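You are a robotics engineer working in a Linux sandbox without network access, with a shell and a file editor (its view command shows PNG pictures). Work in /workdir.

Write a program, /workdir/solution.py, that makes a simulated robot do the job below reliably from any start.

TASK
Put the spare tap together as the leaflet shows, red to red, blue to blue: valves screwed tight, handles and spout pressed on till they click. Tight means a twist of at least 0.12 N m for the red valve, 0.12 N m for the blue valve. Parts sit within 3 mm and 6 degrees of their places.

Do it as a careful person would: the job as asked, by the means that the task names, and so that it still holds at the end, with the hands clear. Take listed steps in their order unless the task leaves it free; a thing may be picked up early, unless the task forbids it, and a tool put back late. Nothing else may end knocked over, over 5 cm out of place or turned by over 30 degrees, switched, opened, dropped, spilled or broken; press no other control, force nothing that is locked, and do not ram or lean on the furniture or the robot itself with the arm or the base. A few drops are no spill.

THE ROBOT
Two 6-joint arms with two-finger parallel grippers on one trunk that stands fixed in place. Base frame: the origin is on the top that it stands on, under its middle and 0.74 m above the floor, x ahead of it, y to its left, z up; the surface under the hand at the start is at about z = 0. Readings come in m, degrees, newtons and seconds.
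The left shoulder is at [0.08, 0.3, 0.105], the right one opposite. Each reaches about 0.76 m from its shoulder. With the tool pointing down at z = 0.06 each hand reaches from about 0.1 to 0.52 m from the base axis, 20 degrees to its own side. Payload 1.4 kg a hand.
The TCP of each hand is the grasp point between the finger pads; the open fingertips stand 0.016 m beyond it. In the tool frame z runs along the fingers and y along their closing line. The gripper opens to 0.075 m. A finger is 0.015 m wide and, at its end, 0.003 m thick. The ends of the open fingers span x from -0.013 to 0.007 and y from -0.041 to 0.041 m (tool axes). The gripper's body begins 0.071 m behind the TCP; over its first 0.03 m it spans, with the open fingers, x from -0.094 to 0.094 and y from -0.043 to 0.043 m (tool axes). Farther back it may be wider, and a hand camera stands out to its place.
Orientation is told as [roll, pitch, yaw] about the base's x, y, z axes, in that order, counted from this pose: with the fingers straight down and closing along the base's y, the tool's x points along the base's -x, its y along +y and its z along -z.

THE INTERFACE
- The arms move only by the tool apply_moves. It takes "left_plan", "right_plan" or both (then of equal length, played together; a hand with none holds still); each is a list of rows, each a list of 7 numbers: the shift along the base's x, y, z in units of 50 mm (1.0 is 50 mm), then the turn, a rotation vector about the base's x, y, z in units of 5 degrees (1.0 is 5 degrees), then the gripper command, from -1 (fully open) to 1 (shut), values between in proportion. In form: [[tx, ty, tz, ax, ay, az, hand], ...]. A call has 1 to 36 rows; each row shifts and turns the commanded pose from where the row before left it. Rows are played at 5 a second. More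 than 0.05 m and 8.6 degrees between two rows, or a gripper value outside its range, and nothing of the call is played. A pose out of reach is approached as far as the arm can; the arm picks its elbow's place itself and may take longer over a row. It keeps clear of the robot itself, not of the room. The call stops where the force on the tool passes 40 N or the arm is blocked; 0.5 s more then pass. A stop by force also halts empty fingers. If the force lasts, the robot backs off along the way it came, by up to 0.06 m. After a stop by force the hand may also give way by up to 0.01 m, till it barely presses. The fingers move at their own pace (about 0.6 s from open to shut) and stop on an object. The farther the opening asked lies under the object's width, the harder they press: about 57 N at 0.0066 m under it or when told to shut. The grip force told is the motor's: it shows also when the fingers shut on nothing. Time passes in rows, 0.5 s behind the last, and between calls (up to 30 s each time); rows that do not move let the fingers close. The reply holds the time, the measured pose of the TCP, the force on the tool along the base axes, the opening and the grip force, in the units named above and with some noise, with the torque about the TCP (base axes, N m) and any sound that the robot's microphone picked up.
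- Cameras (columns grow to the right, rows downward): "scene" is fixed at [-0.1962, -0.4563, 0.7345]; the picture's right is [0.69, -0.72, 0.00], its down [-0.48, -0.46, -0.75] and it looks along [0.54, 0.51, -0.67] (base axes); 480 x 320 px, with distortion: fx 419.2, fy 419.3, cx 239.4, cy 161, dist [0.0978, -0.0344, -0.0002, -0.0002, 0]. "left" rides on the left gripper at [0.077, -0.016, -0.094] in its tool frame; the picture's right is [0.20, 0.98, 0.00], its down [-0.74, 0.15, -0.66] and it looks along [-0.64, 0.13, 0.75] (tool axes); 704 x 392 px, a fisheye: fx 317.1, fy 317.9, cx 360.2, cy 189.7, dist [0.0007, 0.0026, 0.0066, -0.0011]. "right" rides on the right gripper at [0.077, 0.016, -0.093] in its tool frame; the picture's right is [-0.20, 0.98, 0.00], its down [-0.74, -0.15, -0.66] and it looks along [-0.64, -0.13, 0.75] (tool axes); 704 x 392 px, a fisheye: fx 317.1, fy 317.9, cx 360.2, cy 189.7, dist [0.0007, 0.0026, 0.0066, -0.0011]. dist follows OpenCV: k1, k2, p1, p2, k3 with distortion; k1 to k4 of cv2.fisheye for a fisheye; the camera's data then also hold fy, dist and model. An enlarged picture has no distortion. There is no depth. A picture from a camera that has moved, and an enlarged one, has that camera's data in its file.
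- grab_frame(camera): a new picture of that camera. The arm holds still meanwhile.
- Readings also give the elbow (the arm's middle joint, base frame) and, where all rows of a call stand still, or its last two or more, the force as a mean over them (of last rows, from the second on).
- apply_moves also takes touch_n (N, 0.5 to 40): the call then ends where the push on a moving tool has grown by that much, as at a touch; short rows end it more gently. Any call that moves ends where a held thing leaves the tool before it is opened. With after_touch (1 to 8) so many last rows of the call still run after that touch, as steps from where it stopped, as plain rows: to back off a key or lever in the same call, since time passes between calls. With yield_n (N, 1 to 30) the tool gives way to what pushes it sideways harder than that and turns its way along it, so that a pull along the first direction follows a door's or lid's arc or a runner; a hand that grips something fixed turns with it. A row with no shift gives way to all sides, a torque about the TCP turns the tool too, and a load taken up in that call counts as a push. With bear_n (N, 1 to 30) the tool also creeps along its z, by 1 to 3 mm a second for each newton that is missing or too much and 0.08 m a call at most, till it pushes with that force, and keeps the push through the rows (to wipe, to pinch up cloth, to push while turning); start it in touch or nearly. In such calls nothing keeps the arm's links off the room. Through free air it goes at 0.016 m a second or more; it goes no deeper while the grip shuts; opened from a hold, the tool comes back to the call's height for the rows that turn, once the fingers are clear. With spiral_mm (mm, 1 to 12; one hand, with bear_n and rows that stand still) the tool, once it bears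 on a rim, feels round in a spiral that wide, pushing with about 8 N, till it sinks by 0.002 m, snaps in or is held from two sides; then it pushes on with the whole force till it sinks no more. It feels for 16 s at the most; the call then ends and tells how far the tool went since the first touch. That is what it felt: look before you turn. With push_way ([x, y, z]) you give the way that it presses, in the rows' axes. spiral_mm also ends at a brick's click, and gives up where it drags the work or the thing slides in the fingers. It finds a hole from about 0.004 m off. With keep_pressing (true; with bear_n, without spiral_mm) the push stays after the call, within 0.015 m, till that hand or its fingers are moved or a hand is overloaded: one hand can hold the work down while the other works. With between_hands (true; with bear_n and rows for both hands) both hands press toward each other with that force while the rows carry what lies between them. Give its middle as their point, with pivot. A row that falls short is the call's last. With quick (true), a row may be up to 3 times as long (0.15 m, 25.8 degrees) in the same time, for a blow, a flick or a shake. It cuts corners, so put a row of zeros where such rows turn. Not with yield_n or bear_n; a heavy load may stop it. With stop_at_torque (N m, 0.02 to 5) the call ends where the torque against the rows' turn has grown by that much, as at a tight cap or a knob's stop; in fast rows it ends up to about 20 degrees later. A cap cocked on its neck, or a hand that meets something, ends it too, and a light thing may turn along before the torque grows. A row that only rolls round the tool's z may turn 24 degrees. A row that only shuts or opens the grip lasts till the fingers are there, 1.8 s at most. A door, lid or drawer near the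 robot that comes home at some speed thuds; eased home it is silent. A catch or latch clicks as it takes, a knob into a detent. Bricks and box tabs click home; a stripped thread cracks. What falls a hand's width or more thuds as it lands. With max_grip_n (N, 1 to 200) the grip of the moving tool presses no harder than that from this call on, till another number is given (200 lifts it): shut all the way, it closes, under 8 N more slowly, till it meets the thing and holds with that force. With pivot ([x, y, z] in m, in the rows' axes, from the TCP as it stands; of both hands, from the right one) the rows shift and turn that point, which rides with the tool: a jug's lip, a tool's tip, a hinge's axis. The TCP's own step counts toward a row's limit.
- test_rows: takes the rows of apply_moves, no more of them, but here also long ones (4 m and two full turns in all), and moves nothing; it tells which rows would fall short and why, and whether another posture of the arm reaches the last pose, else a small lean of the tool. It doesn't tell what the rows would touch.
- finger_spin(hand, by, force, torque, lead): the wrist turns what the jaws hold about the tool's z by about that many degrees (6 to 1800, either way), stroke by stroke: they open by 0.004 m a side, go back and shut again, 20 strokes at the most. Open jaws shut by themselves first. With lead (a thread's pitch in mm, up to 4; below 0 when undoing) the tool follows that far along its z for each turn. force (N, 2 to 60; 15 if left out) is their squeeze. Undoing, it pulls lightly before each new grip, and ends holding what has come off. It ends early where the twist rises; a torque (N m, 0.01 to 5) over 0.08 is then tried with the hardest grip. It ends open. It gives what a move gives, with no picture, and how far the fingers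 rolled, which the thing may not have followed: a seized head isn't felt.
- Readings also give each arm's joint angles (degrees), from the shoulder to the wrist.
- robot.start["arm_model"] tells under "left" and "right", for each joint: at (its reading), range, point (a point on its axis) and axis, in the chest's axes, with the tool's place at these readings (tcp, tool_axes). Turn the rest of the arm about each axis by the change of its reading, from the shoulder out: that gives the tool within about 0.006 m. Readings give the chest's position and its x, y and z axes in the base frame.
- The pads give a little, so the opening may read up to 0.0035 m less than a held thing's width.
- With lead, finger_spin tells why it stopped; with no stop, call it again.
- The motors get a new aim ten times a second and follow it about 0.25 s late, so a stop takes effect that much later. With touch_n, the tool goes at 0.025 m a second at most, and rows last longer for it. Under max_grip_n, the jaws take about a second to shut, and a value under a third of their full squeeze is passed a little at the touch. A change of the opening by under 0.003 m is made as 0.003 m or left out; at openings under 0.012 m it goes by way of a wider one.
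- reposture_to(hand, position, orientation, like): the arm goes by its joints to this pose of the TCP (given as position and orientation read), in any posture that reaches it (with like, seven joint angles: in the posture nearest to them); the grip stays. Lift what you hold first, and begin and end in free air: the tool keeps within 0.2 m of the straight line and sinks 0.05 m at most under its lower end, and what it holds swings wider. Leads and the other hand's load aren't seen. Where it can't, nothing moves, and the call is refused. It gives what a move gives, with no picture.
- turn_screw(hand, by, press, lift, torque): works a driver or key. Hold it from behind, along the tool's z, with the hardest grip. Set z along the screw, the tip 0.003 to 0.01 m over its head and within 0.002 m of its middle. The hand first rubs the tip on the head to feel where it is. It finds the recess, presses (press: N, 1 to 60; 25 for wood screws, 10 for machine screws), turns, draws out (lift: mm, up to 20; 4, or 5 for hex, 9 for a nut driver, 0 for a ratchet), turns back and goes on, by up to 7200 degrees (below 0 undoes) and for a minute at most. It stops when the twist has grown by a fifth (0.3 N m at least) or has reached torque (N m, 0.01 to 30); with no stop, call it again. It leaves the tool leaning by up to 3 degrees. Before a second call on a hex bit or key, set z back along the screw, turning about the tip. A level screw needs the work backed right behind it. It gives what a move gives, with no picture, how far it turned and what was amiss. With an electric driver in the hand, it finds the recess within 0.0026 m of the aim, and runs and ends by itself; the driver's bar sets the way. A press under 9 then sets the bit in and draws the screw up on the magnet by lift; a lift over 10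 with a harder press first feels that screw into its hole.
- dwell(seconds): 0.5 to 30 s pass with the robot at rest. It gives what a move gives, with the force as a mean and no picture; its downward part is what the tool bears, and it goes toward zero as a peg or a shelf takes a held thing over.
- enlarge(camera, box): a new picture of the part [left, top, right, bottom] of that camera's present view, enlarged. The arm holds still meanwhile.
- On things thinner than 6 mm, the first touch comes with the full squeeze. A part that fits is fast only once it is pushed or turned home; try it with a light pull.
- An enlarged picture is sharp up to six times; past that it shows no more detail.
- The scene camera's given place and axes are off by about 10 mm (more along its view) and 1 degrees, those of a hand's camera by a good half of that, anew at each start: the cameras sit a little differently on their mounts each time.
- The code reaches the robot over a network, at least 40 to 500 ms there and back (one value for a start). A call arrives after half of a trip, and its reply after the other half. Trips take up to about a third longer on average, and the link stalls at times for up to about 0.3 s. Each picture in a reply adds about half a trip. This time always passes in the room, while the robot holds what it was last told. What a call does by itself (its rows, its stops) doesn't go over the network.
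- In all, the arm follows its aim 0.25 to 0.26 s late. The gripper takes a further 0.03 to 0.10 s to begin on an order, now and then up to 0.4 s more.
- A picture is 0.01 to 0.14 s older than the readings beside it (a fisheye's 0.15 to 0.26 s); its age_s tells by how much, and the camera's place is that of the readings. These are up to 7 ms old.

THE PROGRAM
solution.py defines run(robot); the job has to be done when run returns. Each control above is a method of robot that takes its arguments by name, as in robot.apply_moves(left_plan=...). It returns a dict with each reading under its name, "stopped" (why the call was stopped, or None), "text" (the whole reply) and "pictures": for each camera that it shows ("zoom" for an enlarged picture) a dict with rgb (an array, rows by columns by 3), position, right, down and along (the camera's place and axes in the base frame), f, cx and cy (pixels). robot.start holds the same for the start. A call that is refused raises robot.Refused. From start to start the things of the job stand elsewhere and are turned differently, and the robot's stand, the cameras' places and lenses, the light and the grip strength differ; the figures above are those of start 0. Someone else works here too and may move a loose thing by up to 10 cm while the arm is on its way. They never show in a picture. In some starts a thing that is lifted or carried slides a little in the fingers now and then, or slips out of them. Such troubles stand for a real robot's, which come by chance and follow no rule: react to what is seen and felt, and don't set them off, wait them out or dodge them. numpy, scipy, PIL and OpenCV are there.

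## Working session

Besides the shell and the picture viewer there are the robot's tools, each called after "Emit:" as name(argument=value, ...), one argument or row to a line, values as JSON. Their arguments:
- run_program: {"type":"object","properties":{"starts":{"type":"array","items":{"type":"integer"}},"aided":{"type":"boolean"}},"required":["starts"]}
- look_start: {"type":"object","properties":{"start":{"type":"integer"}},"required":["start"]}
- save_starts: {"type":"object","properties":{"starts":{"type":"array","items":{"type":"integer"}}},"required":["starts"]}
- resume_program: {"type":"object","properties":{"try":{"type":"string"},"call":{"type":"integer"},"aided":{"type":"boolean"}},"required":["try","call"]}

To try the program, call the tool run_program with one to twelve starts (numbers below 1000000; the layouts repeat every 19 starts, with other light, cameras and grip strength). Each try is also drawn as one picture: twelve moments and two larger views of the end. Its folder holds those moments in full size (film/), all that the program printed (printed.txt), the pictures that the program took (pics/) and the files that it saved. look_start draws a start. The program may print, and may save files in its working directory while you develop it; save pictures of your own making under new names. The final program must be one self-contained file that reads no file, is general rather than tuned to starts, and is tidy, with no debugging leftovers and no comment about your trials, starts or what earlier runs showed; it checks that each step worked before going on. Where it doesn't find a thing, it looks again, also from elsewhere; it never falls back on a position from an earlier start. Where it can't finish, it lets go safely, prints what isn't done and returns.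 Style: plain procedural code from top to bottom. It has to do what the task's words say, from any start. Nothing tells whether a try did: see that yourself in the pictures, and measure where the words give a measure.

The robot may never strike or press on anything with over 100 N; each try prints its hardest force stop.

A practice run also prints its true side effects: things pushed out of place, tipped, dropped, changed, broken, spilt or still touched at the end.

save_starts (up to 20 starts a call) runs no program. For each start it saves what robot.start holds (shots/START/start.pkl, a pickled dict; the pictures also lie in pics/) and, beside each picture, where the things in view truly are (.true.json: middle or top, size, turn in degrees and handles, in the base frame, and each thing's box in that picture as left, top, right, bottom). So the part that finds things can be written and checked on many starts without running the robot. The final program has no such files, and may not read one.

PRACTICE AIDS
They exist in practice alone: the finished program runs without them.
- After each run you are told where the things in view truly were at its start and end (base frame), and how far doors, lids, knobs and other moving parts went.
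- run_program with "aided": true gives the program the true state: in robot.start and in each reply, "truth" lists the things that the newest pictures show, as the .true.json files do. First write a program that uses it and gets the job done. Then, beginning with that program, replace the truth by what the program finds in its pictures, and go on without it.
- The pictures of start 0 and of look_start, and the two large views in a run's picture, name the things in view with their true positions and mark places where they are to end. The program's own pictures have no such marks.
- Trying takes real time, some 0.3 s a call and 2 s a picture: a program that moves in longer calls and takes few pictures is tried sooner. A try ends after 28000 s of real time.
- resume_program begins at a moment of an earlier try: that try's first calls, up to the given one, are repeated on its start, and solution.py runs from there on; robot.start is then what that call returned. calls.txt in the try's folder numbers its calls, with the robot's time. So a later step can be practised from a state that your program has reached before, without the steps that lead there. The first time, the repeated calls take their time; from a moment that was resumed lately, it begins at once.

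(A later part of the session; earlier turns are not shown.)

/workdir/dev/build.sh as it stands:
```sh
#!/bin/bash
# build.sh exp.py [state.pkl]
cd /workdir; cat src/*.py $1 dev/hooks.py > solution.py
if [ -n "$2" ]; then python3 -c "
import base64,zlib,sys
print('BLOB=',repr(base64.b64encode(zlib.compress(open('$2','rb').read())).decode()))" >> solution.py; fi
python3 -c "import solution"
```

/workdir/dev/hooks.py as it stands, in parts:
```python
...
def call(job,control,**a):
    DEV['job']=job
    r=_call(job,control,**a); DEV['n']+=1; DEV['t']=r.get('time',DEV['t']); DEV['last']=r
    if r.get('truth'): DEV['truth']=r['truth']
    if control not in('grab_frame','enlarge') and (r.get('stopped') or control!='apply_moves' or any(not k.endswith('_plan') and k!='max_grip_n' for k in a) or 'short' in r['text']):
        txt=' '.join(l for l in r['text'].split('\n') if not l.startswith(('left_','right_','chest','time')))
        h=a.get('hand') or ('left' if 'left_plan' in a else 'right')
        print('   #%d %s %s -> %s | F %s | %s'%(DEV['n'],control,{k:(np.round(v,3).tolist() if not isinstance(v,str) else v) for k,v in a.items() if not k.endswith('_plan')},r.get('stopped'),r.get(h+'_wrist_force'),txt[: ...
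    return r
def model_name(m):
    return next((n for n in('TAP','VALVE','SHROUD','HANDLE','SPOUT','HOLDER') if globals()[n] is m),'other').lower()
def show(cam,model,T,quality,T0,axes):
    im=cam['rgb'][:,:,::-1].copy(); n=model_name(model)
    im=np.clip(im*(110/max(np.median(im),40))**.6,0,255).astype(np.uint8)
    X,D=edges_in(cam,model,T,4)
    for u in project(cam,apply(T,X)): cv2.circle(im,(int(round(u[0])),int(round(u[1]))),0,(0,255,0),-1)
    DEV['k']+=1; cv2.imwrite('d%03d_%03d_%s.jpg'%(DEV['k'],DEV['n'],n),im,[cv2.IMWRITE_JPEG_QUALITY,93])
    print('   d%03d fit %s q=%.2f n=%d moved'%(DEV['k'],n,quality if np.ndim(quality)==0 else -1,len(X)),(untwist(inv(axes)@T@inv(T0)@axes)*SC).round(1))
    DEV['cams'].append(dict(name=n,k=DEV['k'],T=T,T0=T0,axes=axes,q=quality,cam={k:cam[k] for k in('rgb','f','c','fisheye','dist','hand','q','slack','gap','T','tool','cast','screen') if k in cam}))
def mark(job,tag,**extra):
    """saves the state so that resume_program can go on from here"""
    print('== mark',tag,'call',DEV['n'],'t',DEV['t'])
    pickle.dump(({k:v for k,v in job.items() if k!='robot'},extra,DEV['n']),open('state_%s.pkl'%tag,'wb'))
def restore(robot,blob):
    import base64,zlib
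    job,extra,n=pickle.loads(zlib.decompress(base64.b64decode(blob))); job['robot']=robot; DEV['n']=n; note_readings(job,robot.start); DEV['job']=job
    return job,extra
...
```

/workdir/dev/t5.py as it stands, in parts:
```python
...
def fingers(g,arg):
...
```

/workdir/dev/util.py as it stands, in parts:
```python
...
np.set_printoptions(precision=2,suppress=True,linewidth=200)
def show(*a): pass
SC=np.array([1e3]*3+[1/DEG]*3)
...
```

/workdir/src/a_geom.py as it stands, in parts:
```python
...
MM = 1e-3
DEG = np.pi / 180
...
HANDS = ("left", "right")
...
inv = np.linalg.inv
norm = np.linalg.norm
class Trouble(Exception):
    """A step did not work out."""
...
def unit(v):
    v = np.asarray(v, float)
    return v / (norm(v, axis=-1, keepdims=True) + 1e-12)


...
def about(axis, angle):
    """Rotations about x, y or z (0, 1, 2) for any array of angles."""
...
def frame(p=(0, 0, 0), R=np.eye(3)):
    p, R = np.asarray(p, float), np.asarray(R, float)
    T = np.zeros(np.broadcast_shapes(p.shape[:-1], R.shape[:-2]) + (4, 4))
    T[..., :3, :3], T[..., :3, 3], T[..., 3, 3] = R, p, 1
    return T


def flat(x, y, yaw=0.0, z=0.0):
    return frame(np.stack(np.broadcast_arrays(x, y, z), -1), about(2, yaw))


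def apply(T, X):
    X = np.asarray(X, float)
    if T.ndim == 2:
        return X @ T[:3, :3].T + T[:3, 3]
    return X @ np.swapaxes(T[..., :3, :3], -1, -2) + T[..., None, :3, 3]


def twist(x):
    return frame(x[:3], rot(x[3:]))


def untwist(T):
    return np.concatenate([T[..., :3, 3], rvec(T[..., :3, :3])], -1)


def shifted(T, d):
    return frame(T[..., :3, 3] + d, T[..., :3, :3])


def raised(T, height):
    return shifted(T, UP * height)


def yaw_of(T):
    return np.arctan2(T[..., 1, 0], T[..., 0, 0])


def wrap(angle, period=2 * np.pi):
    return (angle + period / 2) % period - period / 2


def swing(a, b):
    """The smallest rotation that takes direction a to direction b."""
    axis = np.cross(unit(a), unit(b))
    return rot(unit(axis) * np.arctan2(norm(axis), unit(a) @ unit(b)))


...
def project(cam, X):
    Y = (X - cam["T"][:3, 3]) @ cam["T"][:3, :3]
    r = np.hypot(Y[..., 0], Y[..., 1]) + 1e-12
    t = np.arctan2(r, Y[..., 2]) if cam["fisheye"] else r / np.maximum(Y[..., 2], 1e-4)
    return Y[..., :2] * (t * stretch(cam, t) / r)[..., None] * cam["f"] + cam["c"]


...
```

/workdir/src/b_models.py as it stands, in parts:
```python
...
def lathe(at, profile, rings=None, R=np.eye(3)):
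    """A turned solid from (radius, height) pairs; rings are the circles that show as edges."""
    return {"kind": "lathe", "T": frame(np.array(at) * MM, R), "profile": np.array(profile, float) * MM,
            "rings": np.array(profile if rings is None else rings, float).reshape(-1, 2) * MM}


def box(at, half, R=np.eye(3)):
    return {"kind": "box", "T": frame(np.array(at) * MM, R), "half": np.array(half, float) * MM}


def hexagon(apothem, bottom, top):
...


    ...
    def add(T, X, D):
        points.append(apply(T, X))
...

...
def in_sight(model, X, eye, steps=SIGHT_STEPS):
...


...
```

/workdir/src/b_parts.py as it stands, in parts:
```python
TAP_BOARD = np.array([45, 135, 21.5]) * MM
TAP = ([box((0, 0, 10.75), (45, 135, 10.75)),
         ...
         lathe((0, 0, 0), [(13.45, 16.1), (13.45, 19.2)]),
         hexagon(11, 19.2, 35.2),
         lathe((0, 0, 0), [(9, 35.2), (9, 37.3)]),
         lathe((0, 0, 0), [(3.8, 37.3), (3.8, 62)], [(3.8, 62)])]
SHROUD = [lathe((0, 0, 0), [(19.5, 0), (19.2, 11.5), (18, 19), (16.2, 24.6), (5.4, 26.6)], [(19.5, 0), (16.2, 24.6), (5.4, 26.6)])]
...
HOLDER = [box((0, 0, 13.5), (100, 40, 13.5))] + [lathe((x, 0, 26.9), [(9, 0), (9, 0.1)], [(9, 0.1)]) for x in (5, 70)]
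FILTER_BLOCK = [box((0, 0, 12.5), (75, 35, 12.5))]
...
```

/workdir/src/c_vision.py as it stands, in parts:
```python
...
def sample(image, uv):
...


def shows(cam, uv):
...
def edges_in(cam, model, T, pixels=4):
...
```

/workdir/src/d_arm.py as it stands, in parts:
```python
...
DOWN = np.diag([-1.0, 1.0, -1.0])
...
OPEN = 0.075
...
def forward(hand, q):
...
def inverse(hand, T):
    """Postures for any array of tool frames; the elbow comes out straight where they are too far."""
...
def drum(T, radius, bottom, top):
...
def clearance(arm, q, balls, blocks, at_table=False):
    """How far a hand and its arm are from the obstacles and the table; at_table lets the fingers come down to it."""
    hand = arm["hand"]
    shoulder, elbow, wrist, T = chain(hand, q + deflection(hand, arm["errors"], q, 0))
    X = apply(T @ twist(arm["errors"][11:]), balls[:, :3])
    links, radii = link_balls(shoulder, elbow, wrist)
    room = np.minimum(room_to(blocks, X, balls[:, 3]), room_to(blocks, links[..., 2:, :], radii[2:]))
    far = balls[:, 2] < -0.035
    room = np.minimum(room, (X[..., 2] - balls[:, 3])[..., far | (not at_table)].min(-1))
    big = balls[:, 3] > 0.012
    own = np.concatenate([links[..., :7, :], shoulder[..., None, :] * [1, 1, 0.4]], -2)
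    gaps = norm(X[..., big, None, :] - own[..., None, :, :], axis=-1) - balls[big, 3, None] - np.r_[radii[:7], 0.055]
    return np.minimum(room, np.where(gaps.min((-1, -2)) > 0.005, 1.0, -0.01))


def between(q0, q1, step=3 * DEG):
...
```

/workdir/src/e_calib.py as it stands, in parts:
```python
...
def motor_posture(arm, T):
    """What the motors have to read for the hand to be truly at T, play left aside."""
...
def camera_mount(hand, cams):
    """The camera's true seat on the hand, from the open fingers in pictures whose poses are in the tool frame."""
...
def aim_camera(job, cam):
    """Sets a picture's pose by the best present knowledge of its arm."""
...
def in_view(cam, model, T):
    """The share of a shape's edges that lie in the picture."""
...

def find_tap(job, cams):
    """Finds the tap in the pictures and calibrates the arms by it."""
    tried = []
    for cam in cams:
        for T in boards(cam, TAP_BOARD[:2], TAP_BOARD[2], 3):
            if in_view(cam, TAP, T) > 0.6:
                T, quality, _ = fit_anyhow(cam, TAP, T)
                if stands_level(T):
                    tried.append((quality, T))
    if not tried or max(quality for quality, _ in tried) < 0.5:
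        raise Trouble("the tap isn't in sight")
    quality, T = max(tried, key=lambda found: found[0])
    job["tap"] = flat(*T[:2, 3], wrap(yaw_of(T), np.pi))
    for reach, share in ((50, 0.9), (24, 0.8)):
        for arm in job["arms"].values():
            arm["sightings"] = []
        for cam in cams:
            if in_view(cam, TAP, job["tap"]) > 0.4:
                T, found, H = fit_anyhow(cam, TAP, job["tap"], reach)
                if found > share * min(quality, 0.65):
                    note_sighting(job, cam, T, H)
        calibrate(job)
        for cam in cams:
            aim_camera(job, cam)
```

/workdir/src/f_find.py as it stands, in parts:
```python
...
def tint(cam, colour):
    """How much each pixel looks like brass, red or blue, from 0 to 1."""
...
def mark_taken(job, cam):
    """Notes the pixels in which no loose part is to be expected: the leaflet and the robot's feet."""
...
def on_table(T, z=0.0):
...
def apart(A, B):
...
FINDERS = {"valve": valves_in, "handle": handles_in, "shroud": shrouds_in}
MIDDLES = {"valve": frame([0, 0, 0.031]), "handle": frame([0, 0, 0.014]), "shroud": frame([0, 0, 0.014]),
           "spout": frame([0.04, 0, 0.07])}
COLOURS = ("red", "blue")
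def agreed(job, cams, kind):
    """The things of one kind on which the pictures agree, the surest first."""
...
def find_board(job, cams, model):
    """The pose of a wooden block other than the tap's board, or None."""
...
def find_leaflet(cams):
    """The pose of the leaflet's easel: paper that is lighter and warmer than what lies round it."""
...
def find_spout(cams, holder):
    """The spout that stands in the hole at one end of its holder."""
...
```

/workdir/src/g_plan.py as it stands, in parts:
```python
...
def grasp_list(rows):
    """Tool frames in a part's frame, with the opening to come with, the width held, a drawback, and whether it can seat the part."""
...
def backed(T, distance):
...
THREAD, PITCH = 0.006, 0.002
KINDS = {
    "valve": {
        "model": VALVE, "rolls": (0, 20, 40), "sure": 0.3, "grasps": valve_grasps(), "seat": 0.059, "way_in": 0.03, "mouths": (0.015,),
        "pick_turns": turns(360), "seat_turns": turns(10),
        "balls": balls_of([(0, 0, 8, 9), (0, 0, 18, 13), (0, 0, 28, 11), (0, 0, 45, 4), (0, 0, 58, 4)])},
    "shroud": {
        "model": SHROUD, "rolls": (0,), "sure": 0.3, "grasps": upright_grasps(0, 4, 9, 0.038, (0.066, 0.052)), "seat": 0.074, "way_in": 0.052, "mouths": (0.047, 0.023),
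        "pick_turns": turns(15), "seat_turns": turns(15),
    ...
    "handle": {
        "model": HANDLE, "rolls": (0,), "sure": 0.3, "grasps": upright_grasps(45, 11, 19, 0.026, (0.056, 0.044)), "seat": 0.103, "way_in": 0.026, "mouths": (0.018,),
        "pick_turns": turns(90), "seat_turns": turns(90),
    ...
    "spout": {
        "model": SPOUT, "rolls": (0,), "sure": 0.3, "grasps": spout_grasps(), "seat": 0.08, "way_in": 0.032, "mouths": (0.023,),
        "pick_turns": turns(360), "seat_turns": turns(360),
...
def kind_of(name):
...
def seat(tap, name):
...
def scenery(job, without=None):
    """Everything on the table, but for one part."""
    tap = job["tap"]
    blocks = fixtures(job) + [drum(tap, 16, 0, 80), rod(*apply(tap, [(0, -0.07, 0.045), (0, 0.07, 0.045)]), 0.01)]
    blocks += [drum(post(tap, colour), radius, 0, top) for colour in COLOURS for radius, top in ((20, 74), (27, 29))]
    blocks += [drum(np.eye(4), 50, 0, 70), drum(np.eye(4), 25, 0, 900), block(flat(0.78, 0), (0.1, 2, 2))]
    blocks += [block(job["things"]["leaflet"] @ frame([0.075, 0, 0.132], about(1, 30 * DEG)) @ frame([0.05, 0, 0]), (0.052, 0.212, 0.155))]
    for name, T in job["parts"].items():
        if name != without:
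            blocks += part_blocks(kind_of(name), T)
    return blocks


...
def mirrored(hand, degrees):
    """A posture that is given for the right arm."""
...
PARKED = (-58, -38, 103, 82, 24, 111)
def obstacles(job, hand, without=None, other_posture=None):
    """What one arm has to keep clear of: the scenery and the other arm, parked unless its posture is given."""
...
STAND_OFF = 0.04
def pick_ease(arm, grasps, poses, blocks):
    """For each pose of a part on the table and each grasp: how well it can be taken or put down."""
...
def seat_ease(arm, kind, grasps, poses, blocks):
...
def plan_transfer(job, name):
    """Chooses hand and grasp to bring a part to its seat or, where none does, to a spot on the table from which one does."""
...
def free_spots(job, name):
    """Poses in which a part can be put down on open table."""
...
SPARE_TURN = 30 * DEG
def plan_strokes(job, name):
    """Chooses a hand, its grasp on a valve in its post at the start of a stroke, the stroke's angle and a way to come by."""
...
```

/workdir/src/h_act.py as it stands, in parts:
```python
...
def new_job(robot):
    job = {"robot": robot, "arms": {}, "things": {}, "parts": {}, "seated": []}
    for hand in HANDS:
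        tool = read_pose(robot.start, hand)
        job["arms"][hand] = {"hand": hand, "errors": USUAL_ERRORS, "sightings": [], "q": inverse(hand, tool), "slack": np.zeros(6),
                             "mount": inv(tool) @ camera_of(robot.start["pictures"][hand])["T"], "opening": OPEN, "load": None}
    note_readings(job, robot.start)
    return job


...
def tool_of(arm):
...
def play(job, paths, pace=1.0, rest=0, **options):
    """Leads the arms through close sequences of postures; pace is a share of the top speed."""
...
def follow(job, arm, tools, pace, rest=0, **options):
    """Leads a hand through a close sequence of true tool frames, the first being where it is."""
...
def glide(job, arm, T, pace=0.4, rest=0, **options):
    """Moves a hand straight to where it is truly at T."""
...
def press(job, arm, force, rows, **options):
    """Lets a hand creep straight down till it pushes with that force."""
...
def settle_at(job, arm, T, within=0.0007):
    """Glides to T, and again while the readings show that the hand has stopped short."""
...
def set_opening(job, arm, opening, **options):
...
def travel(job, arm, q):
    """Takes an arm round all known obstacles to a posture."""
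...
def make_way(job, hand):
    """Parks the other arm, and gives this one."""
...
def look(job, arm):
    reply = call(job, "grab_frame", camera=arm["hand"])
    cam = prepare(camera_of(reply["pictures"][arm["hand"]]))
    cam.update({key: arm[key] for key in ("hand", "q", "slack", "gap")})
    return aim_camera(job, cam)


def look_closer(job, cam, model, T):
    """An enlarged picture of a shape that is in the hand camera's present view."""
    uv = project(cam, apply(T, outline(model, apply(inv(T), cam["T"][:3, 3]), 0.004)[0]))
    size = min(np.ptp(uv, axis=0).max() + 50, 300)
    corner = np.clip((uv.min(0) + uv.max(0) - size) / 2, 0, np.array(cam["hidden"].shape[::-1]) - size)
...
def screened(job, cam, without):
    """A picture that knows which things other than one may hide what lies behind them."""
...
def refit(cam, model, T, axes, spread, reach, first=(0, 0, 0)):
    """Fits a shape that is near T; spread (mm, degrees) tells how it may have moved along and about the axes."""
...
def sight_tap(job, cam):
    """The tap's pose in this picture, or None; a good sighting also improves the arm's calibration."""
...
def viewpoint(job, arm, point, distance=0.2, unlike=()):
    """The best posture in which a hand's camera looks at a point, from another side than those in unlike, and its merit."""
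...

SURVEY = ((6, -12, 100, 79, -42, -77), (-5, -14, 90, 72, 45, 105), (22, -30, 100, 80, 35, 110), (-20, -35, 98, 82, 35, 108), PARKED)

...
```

View /workdir/runs/016_start7/film.png

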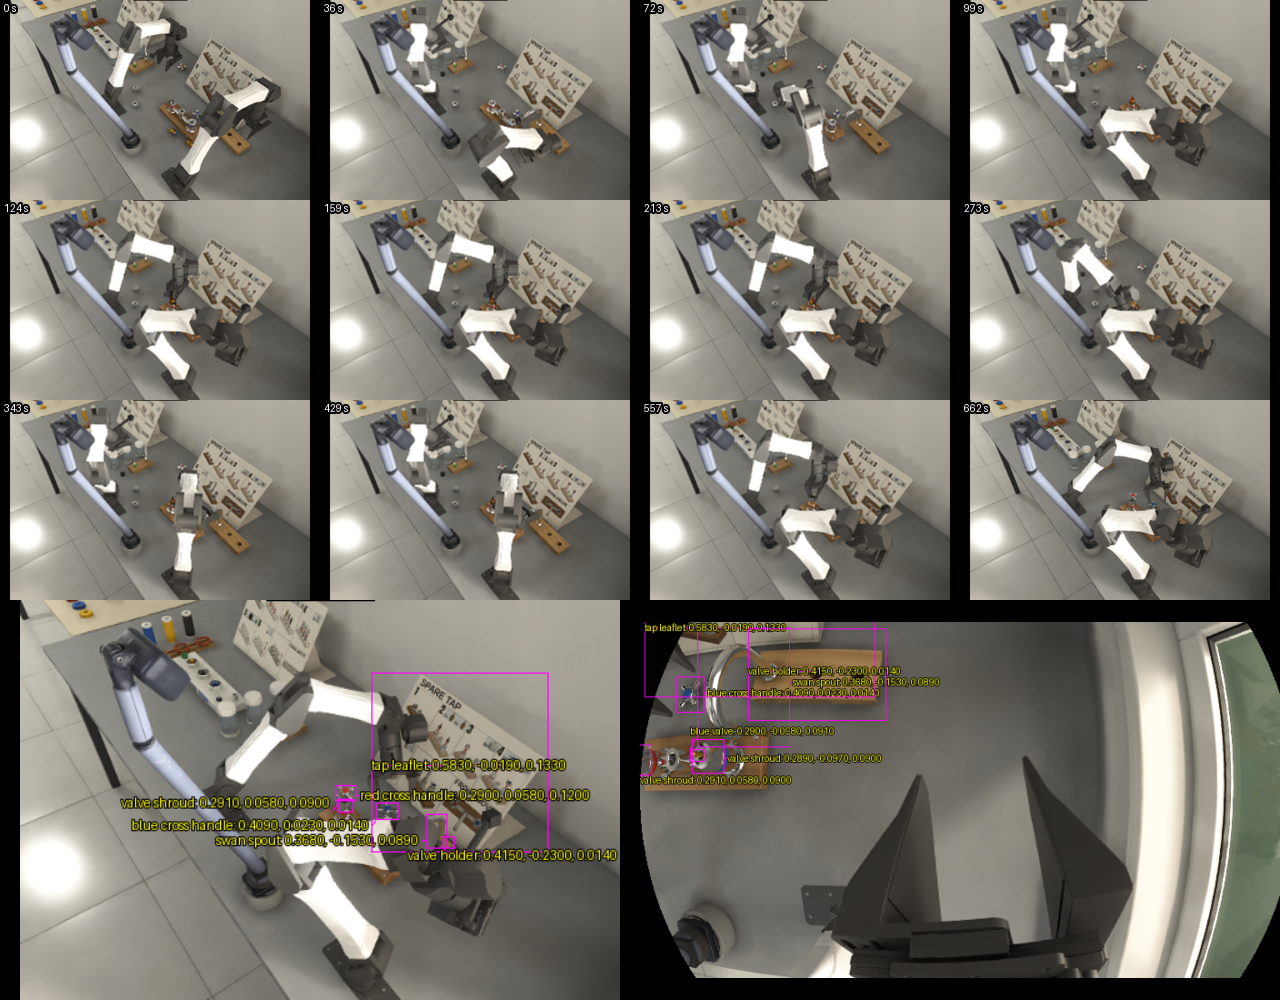

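```bash
cd /workdir
python3 - <<'E'
s=open('/workdir/src/b_parts.py').read()
a=s.index('TAP_BOARD'); b=s.index('VALVE = ')
s=s[:a]+'''TAP_BOARD = np.array([45, 135, 22.5]) * MM
TAP = ([box((0, 0, 11.75), (45, 135, 10.75)),
        lathe((0, 0, 0), [(16, 31), (16, 81)], [(16, 81), (7.55, 81)]),
        lathe((0, 0, 46.1), [(9.8, -78), (9.8, 78)], [], about(0, 90 * DEG))]
       + [lathe((x, y, 22.5), [(4.4, 0), (4.4, 1.8)], [(4.4, 1.8)]) for x in (-32, 32) for y in (-122.2, 122.2)]
       + [lathe((0, y, 0), [(27, 22.5), (27, 25.7), (23.9, 30.3), (20, 30.31), (20, 75)],
                [(27, 25.7), (23.9, 30.3), (20, 75), (10.1, 75), (20.2, 60.7), (20.2, 69.5)]) for y in (-78, 78)])
'''+s[b:]
s=s.replace('''         hexagon(11, 19.2, 35.2),
''','''         hexagon(11, 19.2, 34.6),
''').replace('''[(3.8, 37.3), (3.8, 62)], [(3.8, 62)])]''','''[(3.8, 37.3), (3.8, 61.2), (3, 62)], [(3.8, 61.2)])]''')
s=s.replace("lathe((0, 0, 0), [(9, 35.2), (9, 37.3)])","lathe((0, 0, 0), [(9, 34.6), (9, 37.3)], [(9, 35.4), (9, 37.1)])")
open('/workdir/src/b_parts.py','w').write(s)

s=open('/workdir/src/g_plan.py').read()
s=s.replace('"seat": 0.059','"seat": 0.06').replace('"seat": 0.074','"seat": 0.076').replace('"seat": 0.103','"seat": 0.1065').replace('"seat": 0.08,','"seat": 0.082,')
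s=s.replace('"way_in": 0.03, "mouths": (0.015,)','"way_in": 0.03, "mouths": (0.016,)').replace('(0.047, 0.023)','(0.046, 0.021)').replace('"mouths": (0.018,)','"mouths": (0.0155,)')
s=s.replace('drum(tap, 16, 0, 80)','drum(tap, 16, 0, 82)').replace('((20, 74), (27, 29))','((20, 76), (27, 30))')
s=s.replace(', "sure": 0.3','')
s+='''

def as_held(arm):
    return grasp_list([(inv(arm["held"]), arm["gap"] + 0.016, arm["gap"], 0.0, True)])


def handiest(arm, poses, score):
    """Of the poses of a held part with a good score, one that is near the arm's present posture."""
    if not len(poses) or score.max() < -3:
        raise Trouble(f"the {arm['load']} can't be put there as it is held")
    return poses[np.argmax(score - 0.1 * np.abs(motor_posture(arm, poses @ inv(arm["held"])) - arm["q"]).max(1))]
'''
open('/workdir/src/g_plan.py','w').write(s)

s=open('/workdir/src/d_arm.py').read()
s=s.replace('''    room = np.minimum(room, (X[..., 2] - balls[:, 3])[..., far | (not at_table)].min(-1))''','''    heights = X[..., 2] - balls[:, 3]
    room = np.minimum(room, heights[..., far].min(-1) if at_table else 0.55 * heights.min(-1))''')
open('/workdir/src/d_arm.py','w').write(s)

s=open('/workdir/src/e_calib.py').read()
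s=s.replace('''                    tried.append((quality, T))
    if not tried or max(quality for quality, _ in tried) < 0.5:''','''                    tried.append((quality, red_to_the_left(cam, T)))
    if not tried or max(quality for quality, _ in tried) < 0.5:''')
s=s.replace('flat(*T[:2, 3], wrap(yaw_of(T), np.pi))','flat(*T[:2, 3], yaw_of(T))')
s=s.replace('''def find_tap(job, cams):''','''def red_to_the_left(cam, T):
    """The tap's pose, turned so that the post with the red band is on its y axis."""
    band = 0.0202 * about(2, np.arange(0, 360, 10) * DEG)[..., 0] + [0, 0, 0.065]
    redness = [sample(tint(cam, "red") - tint(cam, "blue"), project(cam, apply(T, band + [0, y, 0]))).sum() for y in (0.078, -0.078)]
    return T if redness[0] >= redness[1] else T @ flat(0, 0, np.pi)


def find_tap(job, cams):''')
open('/workdir/src/e_calib.py','w').write(s)

s=open('/workdir/src/h_act.py').read()
a=s.index('SURVEY = ')
s=s[:a].rstrip()+'\n'
s=s.replace('''    job = {"robot": robot, "arms": {}, "things": {}, "parts": {}, "seated": []}''','''    job = {"robot": robot, "arms": {}, "things": {}, "parts": {}, "on_tap": set(), "clicked": set()}''')
s=s.replace('''    return aim_camera(job, cam)


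def look_closer''','''    aim_camera(job, cam)
    if "tap" in job:
        mark_taken(job, cam)
    return cam


def look_closer''')
open('/workdir/src/h_act.py','w').write(s)
E
cat > src/i_steps.py <<'E'


# ---------------------------------------------------------------- measuring a part

COLOURED = {"valve": np.vstack([r * about(2, np.arange(0, 360, 20) * DEG)[..., 0] + [0, 0, z]
                                for r, z in ((0.0093, 0.0033), (0.005, 0), (0.0065, 0.0373))]),
            "handle": 0.004 * about(2, np.arange(0, 360, 30) * DEG)[..., 0] + [0, 0, 0.026]}


def has_its_colour(cam, name, T):
    """False where the coloured places of a part are in sight and have another colour."""
    kind = kind_of(name)
    if kind not in COLOURED:
        return True
    X = COLOURED[kind][in_sight(KINDS[kind]["model"], COLOURED[kind], apply(inv(T), cam["T"][:3, 3]))]
    uv = project(cam, apply(T, X))
    uv = uv[shows(cam, uv)]
    return len(uv) < 5 or sample(tint(cam, name.split()[0]), uv).mean() > 0.25


def match(job, cam, name, T, axes, spread, reach):
    """The pose of a part that is near T in a picture, and the share of its edges that were found."""
    kind = kind_of(name)
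    model, view = KINDS[kind]["model"], screened(job, cam, name)
    sight = unit(axes[:3, 3] - cam["T"][:3, 3])
    tries = [refit(view, model, T @ flat(0, 0, turn * DEG), axes, spread, reach, sight * depth * MM)
             for turn in KINDS[kind]["rolls"] for depth in (0, -4, 4)]
    fitted, quality, _ = max(tries, key=lambda found: found[1])
    show(view, model, fitted, quality, T, axes)
    return fitted, quality * has_its_colour(cam, name, fitted)


def measure(job, cam, name, T, axes, spread, reach):
    """The pose of a part that is near T, from a picture and an enlargement of it, or None if it isn't there."""
    kind = kind_of(name)
    fitted, quality = match(job, cam, name, T, axes, spread, reach)
    if quality < SURE:
        return None
    model = KINDS[kind]["model"]
    zoom = screened(job, look_closer(job, cam, model, fitted), name)
    closer, sharp, _ = refit(zoom, model, fitted, fitted @ inv(T) @ axes, np.array(spread) * 0.6, 4)
    show(zoom, model, closer, sharp, fitted, axes)
    if kind in ("valve", "shroud"):
        return frame(closer[:3, 3], swing(T[:3, 2], closer[:3, 2]) @ T[:3, :3])
    return closer


SURE = 0.33
LEEWAY = {"valve": (3, 4, 4, 8, 4, 12), "shroud": (4, 4, 3, 1, 1, 8), "handle": (4, 4, 3, 1, 1, 8), "spout": (4, 4, 3, 1.5, 1.5, 8)}


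def measure_loose(job, cam, name, T, unsure=1.0):
    """Notes where a part is if it is near T, and tells whether it is."""
    kind = kind_of(name)
    T = measure(job, cam, name, T, T @ MIDDLES[kind], np.array(LEEWAY[kind]) * unsure, 24)
    if T is not None:
        job["parts"][name] = T
    return T is not None


def measure_held(job, arm, cam):
    name, T = arm["load"], cam["tool"] @ arm["held"]
    y, z = cam["tool"][:3, 1], T[:3, 2]
    x = unit(np.cross(y, z)) if abs(y @ z) < 0.7 else T[:3, 0]
    axes = frame(cam["tool"][:3, 3], np.c_[x, np.cross(z, x), z])
    T = measure(job, cam, name, T, axes, (4, 1.5, 4, 2, 8, 12), 24) if arm["gap"] > 0.003 else None
    if T is None:
        raise Trouble(f"the {name} isn't in the hand as it should be")
    arm["held"] = inv(cam["tool"]) @ T


# ---------------------------------------------------------------- keeping track of the parts

SURVEY = ((6, -12, 100, 79, -42, -77), (-5, -14, 90, 72, 45, 105), (22, -30, 100, 80, 35, 110), (-20, -35, 98, 82, 35, 108), PARKED)


def survey(job):
    """Lifts both hands, looks the table over, and finds the tap and everything round it."""
    arms, cams = job["arms"].values(), []
    starts = {arm["hand"]: forward(arm["hand"], arm["q"]) for arm in arms}
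    lifted = {hand: np.array([raised(T, 0.02), frame(T[:3, 3] * [1, 1, 0] + [-0.01, 0, 0.27], about(1, -33 * DEG) @ DOWN)])
              for hand, T in starts.items()}
    play(job, {hand: inverse(hand, T) for hand, T in lifted.items()})
    cams = look_round(job, SURVEY)
    for arm in arms:
        arm["mount"] = camera_mount(arm["hand"], [{**cam, "T": arm["mount"], "hidden": cam["blind"]} for cam in cams if cam["hand"] == arm["hand"]])
    find_tap(job, [aim_camera(job, cam) for cam in cams])
    job["things"]["leaflet"] = find_leaflet(cams)
    for cam in cams:
        mark_taken(job, cam)
    note_holder(job, cams)
    kit = find_board(job, cams, FILTER_BLOCK)
    if kit is not None:
        job["things"]["kit"] = flat(*kit[:2, 3], wrap(yaw_of(kit), np.pi))
    for kind in FINDERS:
        for found in agreed(job, cams, kind):
            names = [f"{colour} {kind}" for colour in COLOURS if found["colour"] in (colour, None)]
            names = [name for name in names if name not in job["parts"]]
            if names:
                job["parts"][names[0]] = found["T"]


def look_round(job, postures):
    """Pictures of both hands' cameras from postures high over the table."""
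    arms, cams = job["arms"].values(), []
    for posture in postures:
        play(job, {arm["hand"]: between(arm["q"], mirrored(arm["hand"], posture), 2 * DEG)[1:] for arm in arms}, rest=1)
        cams += [look(job, arm) for arm in arms]
    return cams


def note_holder(job, cams):
    """Finds the holder anew, and the spout in it."""
    before = job["things"].pop("holder", None)
    holder = find_board(job, cams, HOLDER)
    if holder is not None and "spout" not in job["on_tap"]:
        job["parts"]["spout"] = find_spout(cams, holder)[0]
    if holder is not None or before is not None:
        job["things"]["holder"] = before if holder is None else holder


def leads(job, cams, name):
    """Poses at which the pictures suggest that a part may be, the likeliest first."""
    kind = kind_of(name)
    if kind == "spout":
        note_holder(job, cams)
        return [job["parts"][name]] if name in job["parts"] else []
    others = [T for other, T in job["parts"].items() if other != name and kind_of(other) == kind]
    return [found["T"] for found in agreed(job, cams, kind)
            if found["colour"] in (name.split()[0], None) and all(apart(found["T"], T) > 0.025 for T in others)][:3]


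def plainly_in_view(job, cam, name, model, T):
    return apart(cam["T"], T) < 0.35 and len(edges_in(screened(job, cam, name), model, T)[0]) > 0.8 * len(
        edges_in({**cam, "hidden": np.zeros_like(cam["hidden"])}, model, T)[0]) and in_view(cam, model, T) > 0.6


def check_neighbours(job, cam, but):
    """Follows the holder and the other loose parts in a picture, which may have been moved."""
    holder = job["things"].get("holder")
    if holder is not None and plainly_in_view(job, cam, "holder", HOLDER, holder):
        T, quality, _ = refit(screened(job, cam, "holder"), HOLDER, holder, holder, (6, 6, 3, 1, 1, 3), 20)
        show(screened(job, cam, "holder"), HOLDER, T, quality, holder, holder)
        if quality < 0.45:
            note_holder(job, [cam])
        else:
            job["things"]["holder"] = on_table(T)
    for name, T in list(job["parts"].items()):
        kind = kind_of(name)
        if name != but and name not in job["on_tap"] and plainly_in_view(job, cam, name, KINDS[kind]["model"], T):
            for lead in lazily(T, lambda: leads(job, [cam], name)):
                fitted, quality = match(job, cam, name, lead, lead @ MIDDLES[kind], LEEWAY[kind], 16)
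                if quality > SURE:
                    job["parts"][name] = shifted(lead, ((fitted - lead) @ MIDDLES[kind])[:3, 3] * [1, 1, 0]) if kind != "spout" else fitted
                    break


def lazily(first, rest):
    yield first
    yield from rest()


def hover(job, point, distance, unlike=()):
    """A picture of a point from close by, taken by the hand that sees it better."""
    views = {hand: viewpoint(job, job["arms"][hand], point, distance, unlike) for hand in HANDS}
    hand = max(HANDS, key=lambda hand: views[hand][1])
    if views[hand][1] < -4:
        raise Trouble("no camera gets near enough")
    arm = make_way(job, hand)
    arm["opening"] = OPEN
    travel(job, arm, views[hand][0])
    cam = look(job, arm)
    sight_tap(job, cam)
    return cam


def locate(job, name):
    """Finds a part from close by: where it was last seen, near there, or wherever a new survey shows it."""
    kind = kind_of(name)
    distance = 0.28 if kind == "spout" else 0.2
    places, rounds = [job["parts"][name]] if name in job["parts"] else [], [SURVEY, OUTSKIRTS]
    for _ in range(8):
        while rounds and not places:
            for hand in HANDS:
                make_way(job, hand)
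            places = leads(job, look_round(job, rounds.pop(0)), name)
        if not places:
            break
        T = places.pop(0)
        cam = hover(job, (T @ MIDDLES[kind])[:3, 3], distance)
        for lead in lazily(T, lambda: leads(job, [cam], name)):
            if apart(lead @ MIDDLES[kind], T @ MIDDLES[kind]) > 0.06:
                places.append(lead)
            elif measure_loose(job, cam, name, lead, 1.5):
                check_neighbours(job, cam, name)
                return
    raise Trouble(f"the {name} is nowhere to be seen")


OUTSKIRTS = ((-57, -9, 80, 62, 17, 115), (-110, -40, 112, 82, 45, 90), PARKED)


# ---------------------------------------------------------------- taking a part and putting it down

def take(job, name, plan):
    arm = make_way(job, plan["hand"])
    grasp = inv(job["parts"][name]) @ plan["start"] @ plan["tool"]
    set_opening(job, arm, plan["opening"])
    travel(job, arm, motor_posture(arm, backed(job["parts"][name] @ grasp, STAND_OFF)))
    for distance in (0.018, 0.0):
        if not measure_loose(job, look(job, arm), name, job["parts"][name]):
            raise Trouble(f"the {name} isn't where it was")
        settle_at(job, arm, backed(job["parts"][name] @ grasp, distance))
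    set_opening(job, arm, 0.0, max_grip_n=200)
    dbg("gap", arm["gap"], plan["width"], arm["force"])
    if abs(arm["gap"] - plan["width"]) > 0.0065:
        set_opening(job, arm, plan["opening"])
        glide(job, arm, backed(tool_of(arm), STAND_OFF))
        raise Trouble(f"the fingers missed the {name}")
    arm.update(load=name, held=inv(grasp))
    glide(job, arm, raised(tool_of(arm), 0.035), 0.3, 1)
    measure_held(job, arm, look(job, arm))
    return arm


def let_go(job, arm, pose):
    job["parts"][arm["load"]], arm["load"] = pose, None
    set_opening(job, arm, arm["gap"] + 0.016)
    glide(job, arm, backed(tool_of(arm), 0.035), 0.3, 1)


def put_down(job, arm, pose):
    travel(job, arm, motor_posture(arm, raised(pose, 0.035) @ inv(arm["held"])))
    measure_held(job, arm, look(job, arm))
    settle_at(job, arm, raised(pose, 0.007) @ inv(arm["held"]), 0.002)
    press(job, arm, 2, 9)
    dbg("put down", untwist(inv(pose) @ tool_of(arm) @ arm["held"]) * SC)
    let_go(job, arm, pose)


# ---------------------------------------------------------------- putting a part on the tap

def tap_in(job, cam):
    tap = sight_tap(job, cam)
    if tap is None:
        raise Trouble("the tap can't be made out")
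    return tap


def line_up(job, arm, place, height):
    """Brings the held part to a height over its place on the tap, and gives that place as the hand's camera sees it."""
    for _ in range(6):
        cam = look(job, arm)
        seen = tap_in(job, cam) @ place
        measure_held(job, arm, cam)
        miss = untwist(inv(raised(seen, height)) @ tool_of(arm) @ arm["held"])
        dbg("miss", miss * SC)
        if norm(miss[:2]) < 0.0009 and abs(miss[2]) < 0.002 and norm(miss[3:]) < 2 * DEG:
            return seen
        if norm(miss[:2]) > 0.003 and miss[2] < 0.004:
            settle_at(job, arm, raised(seen, height + 0.006) @ inv(arm["held"]), 0.002)
        settle_at(job, arm, raised(seen, height) @ inv(arm["held"]))
    if norm(miss[:2]) > 0.002 or norm(miss[3:]) > 4 * DEG:
        raise Trouble(f"the {arm['load']} can't be lined up with its place")
    return seen


def height_over(arm, place):
    dbg("   at", untwist(inv(place) @ tool_of(arm) @ arm["held"]) * SC)
    return (inv(place) @ tool_of(arm) @ arm["held"])[2, 3]


def clicks(job, arm, name, forces):
    """Presses down harder and harder till the part is heard to click home."""
    for force in forces:
        text = press(job, arm, force, 16)["text"]
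        if any(sound in line for line in text.splitlines() if "heard" in line for sound in ("snap", "click")):
            job["clicked"].add(name)
            return True
    return False


def put_on(job, arm):
    name = arm["load"]
    kind = kind_of(name)
    for attempt in range(3):
        seats = seat(job["tap"], name) @ KINDS[kind]["seat_turns"]
        pose = handiest(arm, seats, seat_ease(arm, kind, as_held(arm), seats, obstacles(job, arm["hand"], name))[:, 0])
        place = inv(job["tap"]) @ pose
        travel(job, arm, motor_posture(arm, raised(pose, KINDS[kind]["way_in"] + 0.004) @ inv(arm["held"])))
        for mouth in KINDS[kind]["mouths"]:
            seen = line_up(job, arm, place, mouth + 0.0035)
        mark(job, "lined_" + name.replace(" ", "_"), hand=arm["hand"], seen=seen, place=place)
        press(job, arm, 4, 16)
        if height_over(arm, seen) > mouth - 0.005:
            press(job, arm, 8, 10, spiral_mm=4)
        if arm["gap"] < 0.003:
            raise Trouble(f"the {name} has slipped from the fingers")
        if height_over(arm, seen) < mouth - 0.005:
            break
        glide(job, arm, raised(tool_of(arm), KINDS[kind]["way_in"] + 0.004 - height_over(arm, seen)), 0.3, 1)
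        measure_held(job, arm, look(job, arm))
    else:
        raise Trouble(f"the {name} doesn't go onto its place")
    if kind in ("handle", "spout"):
        clicks(job, arm, name, (14, 20, 25))
        height_over(arm, seen)
    job["on_tap"].add(name)
    let_go(job, arm, raised(job["tap"] @ place, THREAD * (kind == "valve")))


def off_its_seat(job, cam, name):
    """How far a part on the tap is from its seat: shift and turn in the seat's axes."""
    place = tap_in(job, cam) @ inv(job["tap"]) @ on_table(job["parts"][name], seat(job["tap"], name)[2, 3])
    T = measure(job, cam, name, place, place, (2, 2, 4, 2, 2, 12), 12)
    if T is None:
        job["on_tap"].discard(name)
        raise Trouble(f"the {name} isn't on the tap")
    dbg("seat", name, untwist(inv(place) @ T) * SC)
    return untwist(inv(place) @ T)


TIGHT = 0.35


def screw_tight(job, name):
    """Turns a valve down stroke by stroke with a light grip, then with a hard one till the wrist bears the twist."""
    plan = plan_strokes(job, name)
    dbg({k: v for k, v in plan.items() if k != "tool"}, plan["tool"][:3, 2])
    arm = make_way(job, plan["hand"])
    tap, left, twist_borne = job["tap"], THREAD, 0.0

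    def tool(turn, height):
        return seat(tap, name) @ flat(0, 0, -np.asarray(turn), height) @ plan["tool"]

    def turned():
        return wrap(-yaw_of(inv(seat(tap, name)) @ tool_of(arm) @ inv(plan["tool"])) - 1.0) + 1.0

    def roll(to, sink, pace, **options):
        return follow(job, arm, tool(np.linspace(turned(), to, 40), np.linspace(left, left - sink, 40)), pace, **options)

    set_opening(job, arm, 0.05)
    travel(job, arm, motor_posture(arm, tool(0, left) @ frame(plan["way"])))
    for _ in range(2):
        cam = look(job, arm)
        tap = tap_in(job, cam)
        settle_at(job, arm, tool(0, left), 0.001)
    for _ in range(int(1.7 * THREAD / PITCH * 2 * np.pi / plan["span"])):
        set_opening(job, arm, 0.0, max_grip_n=18)
        if not 0.018 < arm["gap"] < 0.03:
            break
        reply = roll(plan["span"], 0.001, 1.0, stop_at_torque=0.12)
        left = max(left - PITCH * turned() / (2 * np.pi), 0)
        dbg("stroke", arm["gap"], round(turned() / DEG), round(left / MM, 1), arm["force"])
        if reply["stopped"]:
            set_opening(job, arm, 0.0, max_grip_n=200)
            while twist_borne < TIGHT and turned() < plan["span"] + SPARE_TURN - 5 * DEG:
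                twist_borne = roll(turned() + 3 * DEG, 0, 0.5, rest=2)[arm["hand"] + "_torque"][2]
                dbg("twist", twist_borne, arm["gap"], round(turned() / DEG), arm["force"])
        set_opening(job, arm, 0.04)
        roll(0, 0, 1.0)
        if twist_borne >= TIGHT:
            break
        settle_at(job, arm, tool(0, left), 0.0015)
    set_opening(job, arm, 0.05)
    glide(job, arm, tool(0, THREAD) @ frame(plan["way"]), 0.3, 1)
    off = off_its_seat(job, look(job, arm), name)
    job["parts"][name] = seat(job["tap"], name)
    if twist_borne < TIGHT or off[2] > 0.0025:
        raise Trouble(f"the {name} isn't tight yet")


def check_seated(job, name):
    kind = kind_of(name)
    cam = hover(job, (job["parts"][name] @ MIDDLES[kind])[:3, 3], 0.28 if kind == "spout" else 0.18)
    off = off_its_seat(job, cam, name)
    if kind != "shroud" and name not in job["clicked"]:
        raise Trouble(f"the {name} hasn't clicked")
    if norm(off[:3]) > 0.003 or norm(off[3:]) > 6 * DEG:
        raise Trouble(f"the {name} doesn't sit as it should")


# ---------------------------------------------------------------- the job

def free_hands(job):
    """After trouble: puts down what a hand still holds, and opens the fingers."""
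    for arm in job["arms"].values():
        if arm["load"] is not None and arm["gap"] < 0.003:
            name, arm["load"] = arm["load"], None
            job["parts"][name] = shifted(job["parts"][name], (tool_of(arm) - job["parts"][name])[:3, 3] * [1, 1, 0])
        if arm["load"] is not None:
            spots = free_spots(job, arm["load"])
            put_down(job, arm, handiest(arm, spots, pick_ease(arm, as_held(arm), spots, obstacles(job, arm["hand"], arm["load"]))[:, 0]))


def fit_part(job, name):
    for _ in range(8):
        try:
            free_hands(job)
            while name not in job["on_tap"]:
                locate(job, name)
                plan = plan_transfer(job, name)
                dbg(name, {k: v for k, v in plan.items() if np.ndim(v) == 0}, plan["tool"][2, :3], plan["end"][:3, 3])
                arm = take(job, name, plan)
                if not plan["to_seat"]:
                    put_down(job, arm, plan["end"])
                    break
                put_on(job, arm)
            else:
                mark(job, "on_" + name.replace(" ", "_"))
                (screw_tight if kind_of(name) == "valve" else check_seated)(job, name)
                return True
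        except Trouble as trouble:
            print(f"{name}: {trouble}")
    return False


ORDER = [f"{colour} {kind}" for kind in ("valve", "shroud", "handle") for colour in COLOURS] + ["spout"]
E
cat > dev/exp6.py <<'E'


def run(robot):
    if 'BLOB' in globals():
        job,x=restore(robot,BLOB)
    else:
        job=new_job(robot); survey(job); job['done']=[]
        dbg({k:(T[:3,3]*1e3).round() for k,T in job['parts'].items()})
    for name in ORDER:
        if name not in job['done']:
            mark(job,name.replace(' ','_'))
            if not fit_part(job,name): print('NOT DONE',name); break
            job['done'].append(name)
    for h in HANDS: make_way(job,h)
    print('DONE',job['done'])
E
python3 - <<'E'
s=open('/workdir/dev/hooks.py').read()
a=s.index("    if control not in('grab_frame'"); b=s.index("def model_name")
s=s[:a]+'''    if control not in('grab_frame','enlarge'):
        txt=' '.join(l for l in r['text'].split('\\n') if not l.startswith(('left_','right_','chest','time','left joints allow','right joints allow'))).replace('; the commanded pose is now the measured one','')
        if txt.strip() or 'bear_n' in a:
            h=a.get('hand') or ('left' if 'left_plan' in a else 'right')
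            dbg('   #%d %s %s F %s gap %s | %s'%(DEV['n'],h,{k:v for k,v in a.items() if not k.endswith('_plan') and k!='push_way'},r.get(h+'_wrist_force'),r.get(h+'_finger_gap'),txt[:400]))
    return r
LOG=open('log.txt','w') if os.path.basename(os.getcwd())!='workdir' else None
_print=print
def dbg(*a):
    _print(*a,file=LOG,flush=True) if LOG else _print(*a)
def print(*a):
    _print('#%d'%DEV['n'],*a); LOG and dbg('!!',*a)
np.set_printoptions(legacy='1.25')
'''+s[b:]
s=s.replace("    print('   d%03d","    dbg('   d%03d").replace("    print('== mark'","    dbg('== mark'")
s=s.replace("os.path.basename(os.getcwd())!='workdir'","__name__!='solution'")
open('/workdir/dev/hooks.py','w').write(s)
E
sed -i 's/^def show(\*a): pass/def show(*a): pass\ndbg=print/' dev/util.py
dev/build.sh dev/exp6.py
```

```text
(no output)
```

Emit:
run_program(
  starts=[7,8],
  aided=true,
)

```text
start 7: the program ran to its end; ended at 513 s after 288 calls; force stops 0; side effects: none; picture: runs/017_start7/film.png
truly, at the start (base frame, m): valve shroud middle [0.154, 0.21, 0.014], turned -95.0 degrees; valve shroud middle [0.222, 0.313, 0.014], turned 171.0 degrees; red valve middle [0.229, -0.169, 0.013], turned -93.0 degrees; red cross handle middle [0.564, 0.314, 0.014], turned 150.0 degrees; blue valve middle [0.209, -0.047, 0.011], turned 172.0 degrees; blue cross handle middle [0.383, -0.042, 0.014], turned 135.0 degrees; swan spout middle [0.368, -0.153, 0.089], turned -97.0 degrees; valve holder middle [0.415, -0.23, 0.014], turned -93.0 degrees; filter spout middle [0.387, 0.448, 0.085], turned -30.0 degrees; spout holder middle [0.36, 0.48, 0.013], turned -90.0 degrees; hose connector middle [0.32, 0.48, 0.036], turned -90.0 degrees; flow knob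 middle [0.23, 0.48, 0.011], turned -90.0 degrees; filter housing middle [0.425, 0.585, 0.051], turned -90.0 degrees; filter housing middle [0.33, 0.585, 0.051], turned -90.0 degrees; tap leaflet middle [0.583, -0.019, 0.133], turned -92.0 degrees; filter housing middle [0.235, 0.585, 0.051], turned -90.0 degrees
truly, at the end (base frame, m): valve shroud middle [0.154, 0.21, 0.014], turned -95.0 degrees; valve shroud middle [0.291, 0.058, 0.09], turned 168.0 degrees; red valve middle [0.29, 0.058, 0.091], turned -180.0 degrees; red cross handle middle [0.564, 0.314, 0.014], turned 150.0 degrees; blue valve middle [0.29, -0.098, 0.091], turned 160.0 degrees; blue cross handle middle [0.383, -0.042, 0.014], turned 135.0 degrees; swan spout middle [0.368, -0.153, 0.089], turned -97.0 degrees; filter spout middle [0.387, 0.448, 0.085], turned -30.0 degrees; hose connector middle [0.32, 0.48, 0.036], turned -90.0 degrees; flow knob middle [0.23, 0.48, 0.011], turned -90.0 degrees; filter housing middle [0.235, 0.585, 0.051], turned -90.0 degrees; filter housing middle [0.33, 0.585, 0.051], turned -90.0 degrees; spout holder middle [0.36, 0.48, 0.013], turned -90.0 degrees; filter housing middle [0.425, 0.585, 0.051], turned -90.0 degrees; valve holder middle [0.415, -0.23, 0.014], turned -93.0 degrees
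#266 red shroud: the red shroud doesn't sit as it should
#269 red shroud: the red shroud doesn't sit as it should
#272 red shroud: the red shroud doesn't sit as it should
#275 red shroud: the red shroud doesn't sit as it should
#278 red shroud: the red shroud doesn't sit as it should
#281 red shroud: the red shroud doesn't sit as it should
#284 red shroud: the red shroud doesn't sit as it should
#287 red shroud: the red shroud doesn't sit as it should
#287 NOT DONE red shroud
#288 DONE ['red valve', 'blue valve']

start 8: the program ran to its end; ended at 646 s after 407 calls; force stops 0; side effects: none; picture: runs/017_start8/film.png
truly, at the start (base frame, m): valve shroud middle [0.396, -0.043, 0.014], turned 158.0 degrees; valve shroud middle [0.397, 0.107, 0.014], turned 74.0 degrees; red valve middle [0.367, -0.193, 0.013], turned -130.0 degrees; red cross handle middle [0.112, 0.112, 0.014], turned 128.0 degrees; blue valve middle [0.435, -0.228, 0.013], turned 168.0 degrees; blue cross handle middle [0.206, -0.002, 0.014], turned -107.0 degrees; swan spout middle [0.263, -0.351, 0.089], turned -80.0 degrees; filter spout middle [0.387, 0.348, 0.085], turned -30.0 degrees; valve holder middle [0.331, -0.41, 0.014], turned -76.0 degrees; hose connector middle [0.32, 0.38, 0.036], turned -90.0 degrees; spout holder middle [0.36, 0.38, 0.013], turned -90.0 degrees; flow knob middle [0.23, 0.38, 0.011], turned -90.0 degrees; tap leaflet middle [0.6, -0.105, 0.133], turned -88.0 degrees; filter housing middle [0.425, 0.485, 0.051], turned -90.0 degrees; filter housing middle [0.33, 0.485, 0.051], turned -90.0 degrees; filter housing middle [0.235, 0.485, 0.051], turned -90.0 degrees
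truly, at the end (base frame, m): valve shroud middle [0.29, -0.043, 0.09], turned 173.0 degrees; valve shroud middle [0.29, -0.198, 0.09], turned 44.0 degrees; red cross handle middle [0.29, -0.042, 0.12], turned 86.0 degrees; blue valve middle [0.29, -0.198, 0.091], turned -146.0 degrees; blue cross handle middle [0.206, -0.002, 0.014], turned -107.0 degrees; swan spout middle [0.263, -0.351, 0.089], turned -80.0 degrees; filter spout middle [0.387, 0.348, 0.085], turned -30.0 degrees; hose connector middle [0.32, 0.38, 0.036], turned -90.0 degrees; valve holder middle [0.331, -0.41, 0.014], turned -76.0 degrees; spout holder middle [0.36, 0.38, 0.013], turned -90.0 degrees; filter housing middle [0.425, 0.485, 0.051], turned -90.0 degrees
#280 red shroud: the red shroud doesn't sit as it should
#352 red handle: the fingers missed the red handle
#388 red handle: the red handle doesn't sit as it should
#391 red handle: the red handle doesn't sit as it should
#394 red handle: the red handle doesn't sit as it should
#397 red handle: the red handle doesn't sit as it should
#400 red handle: the red handle doesn't sit as it should
#403 red handle: the red handle doesn't sit as it should
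#406 red handle: the red handle doesn't sit as it should
#406 NOT DONE red handle
#407 DONE ['red valve', 'blue valve', 'red shroud', 'blue shroud']
```

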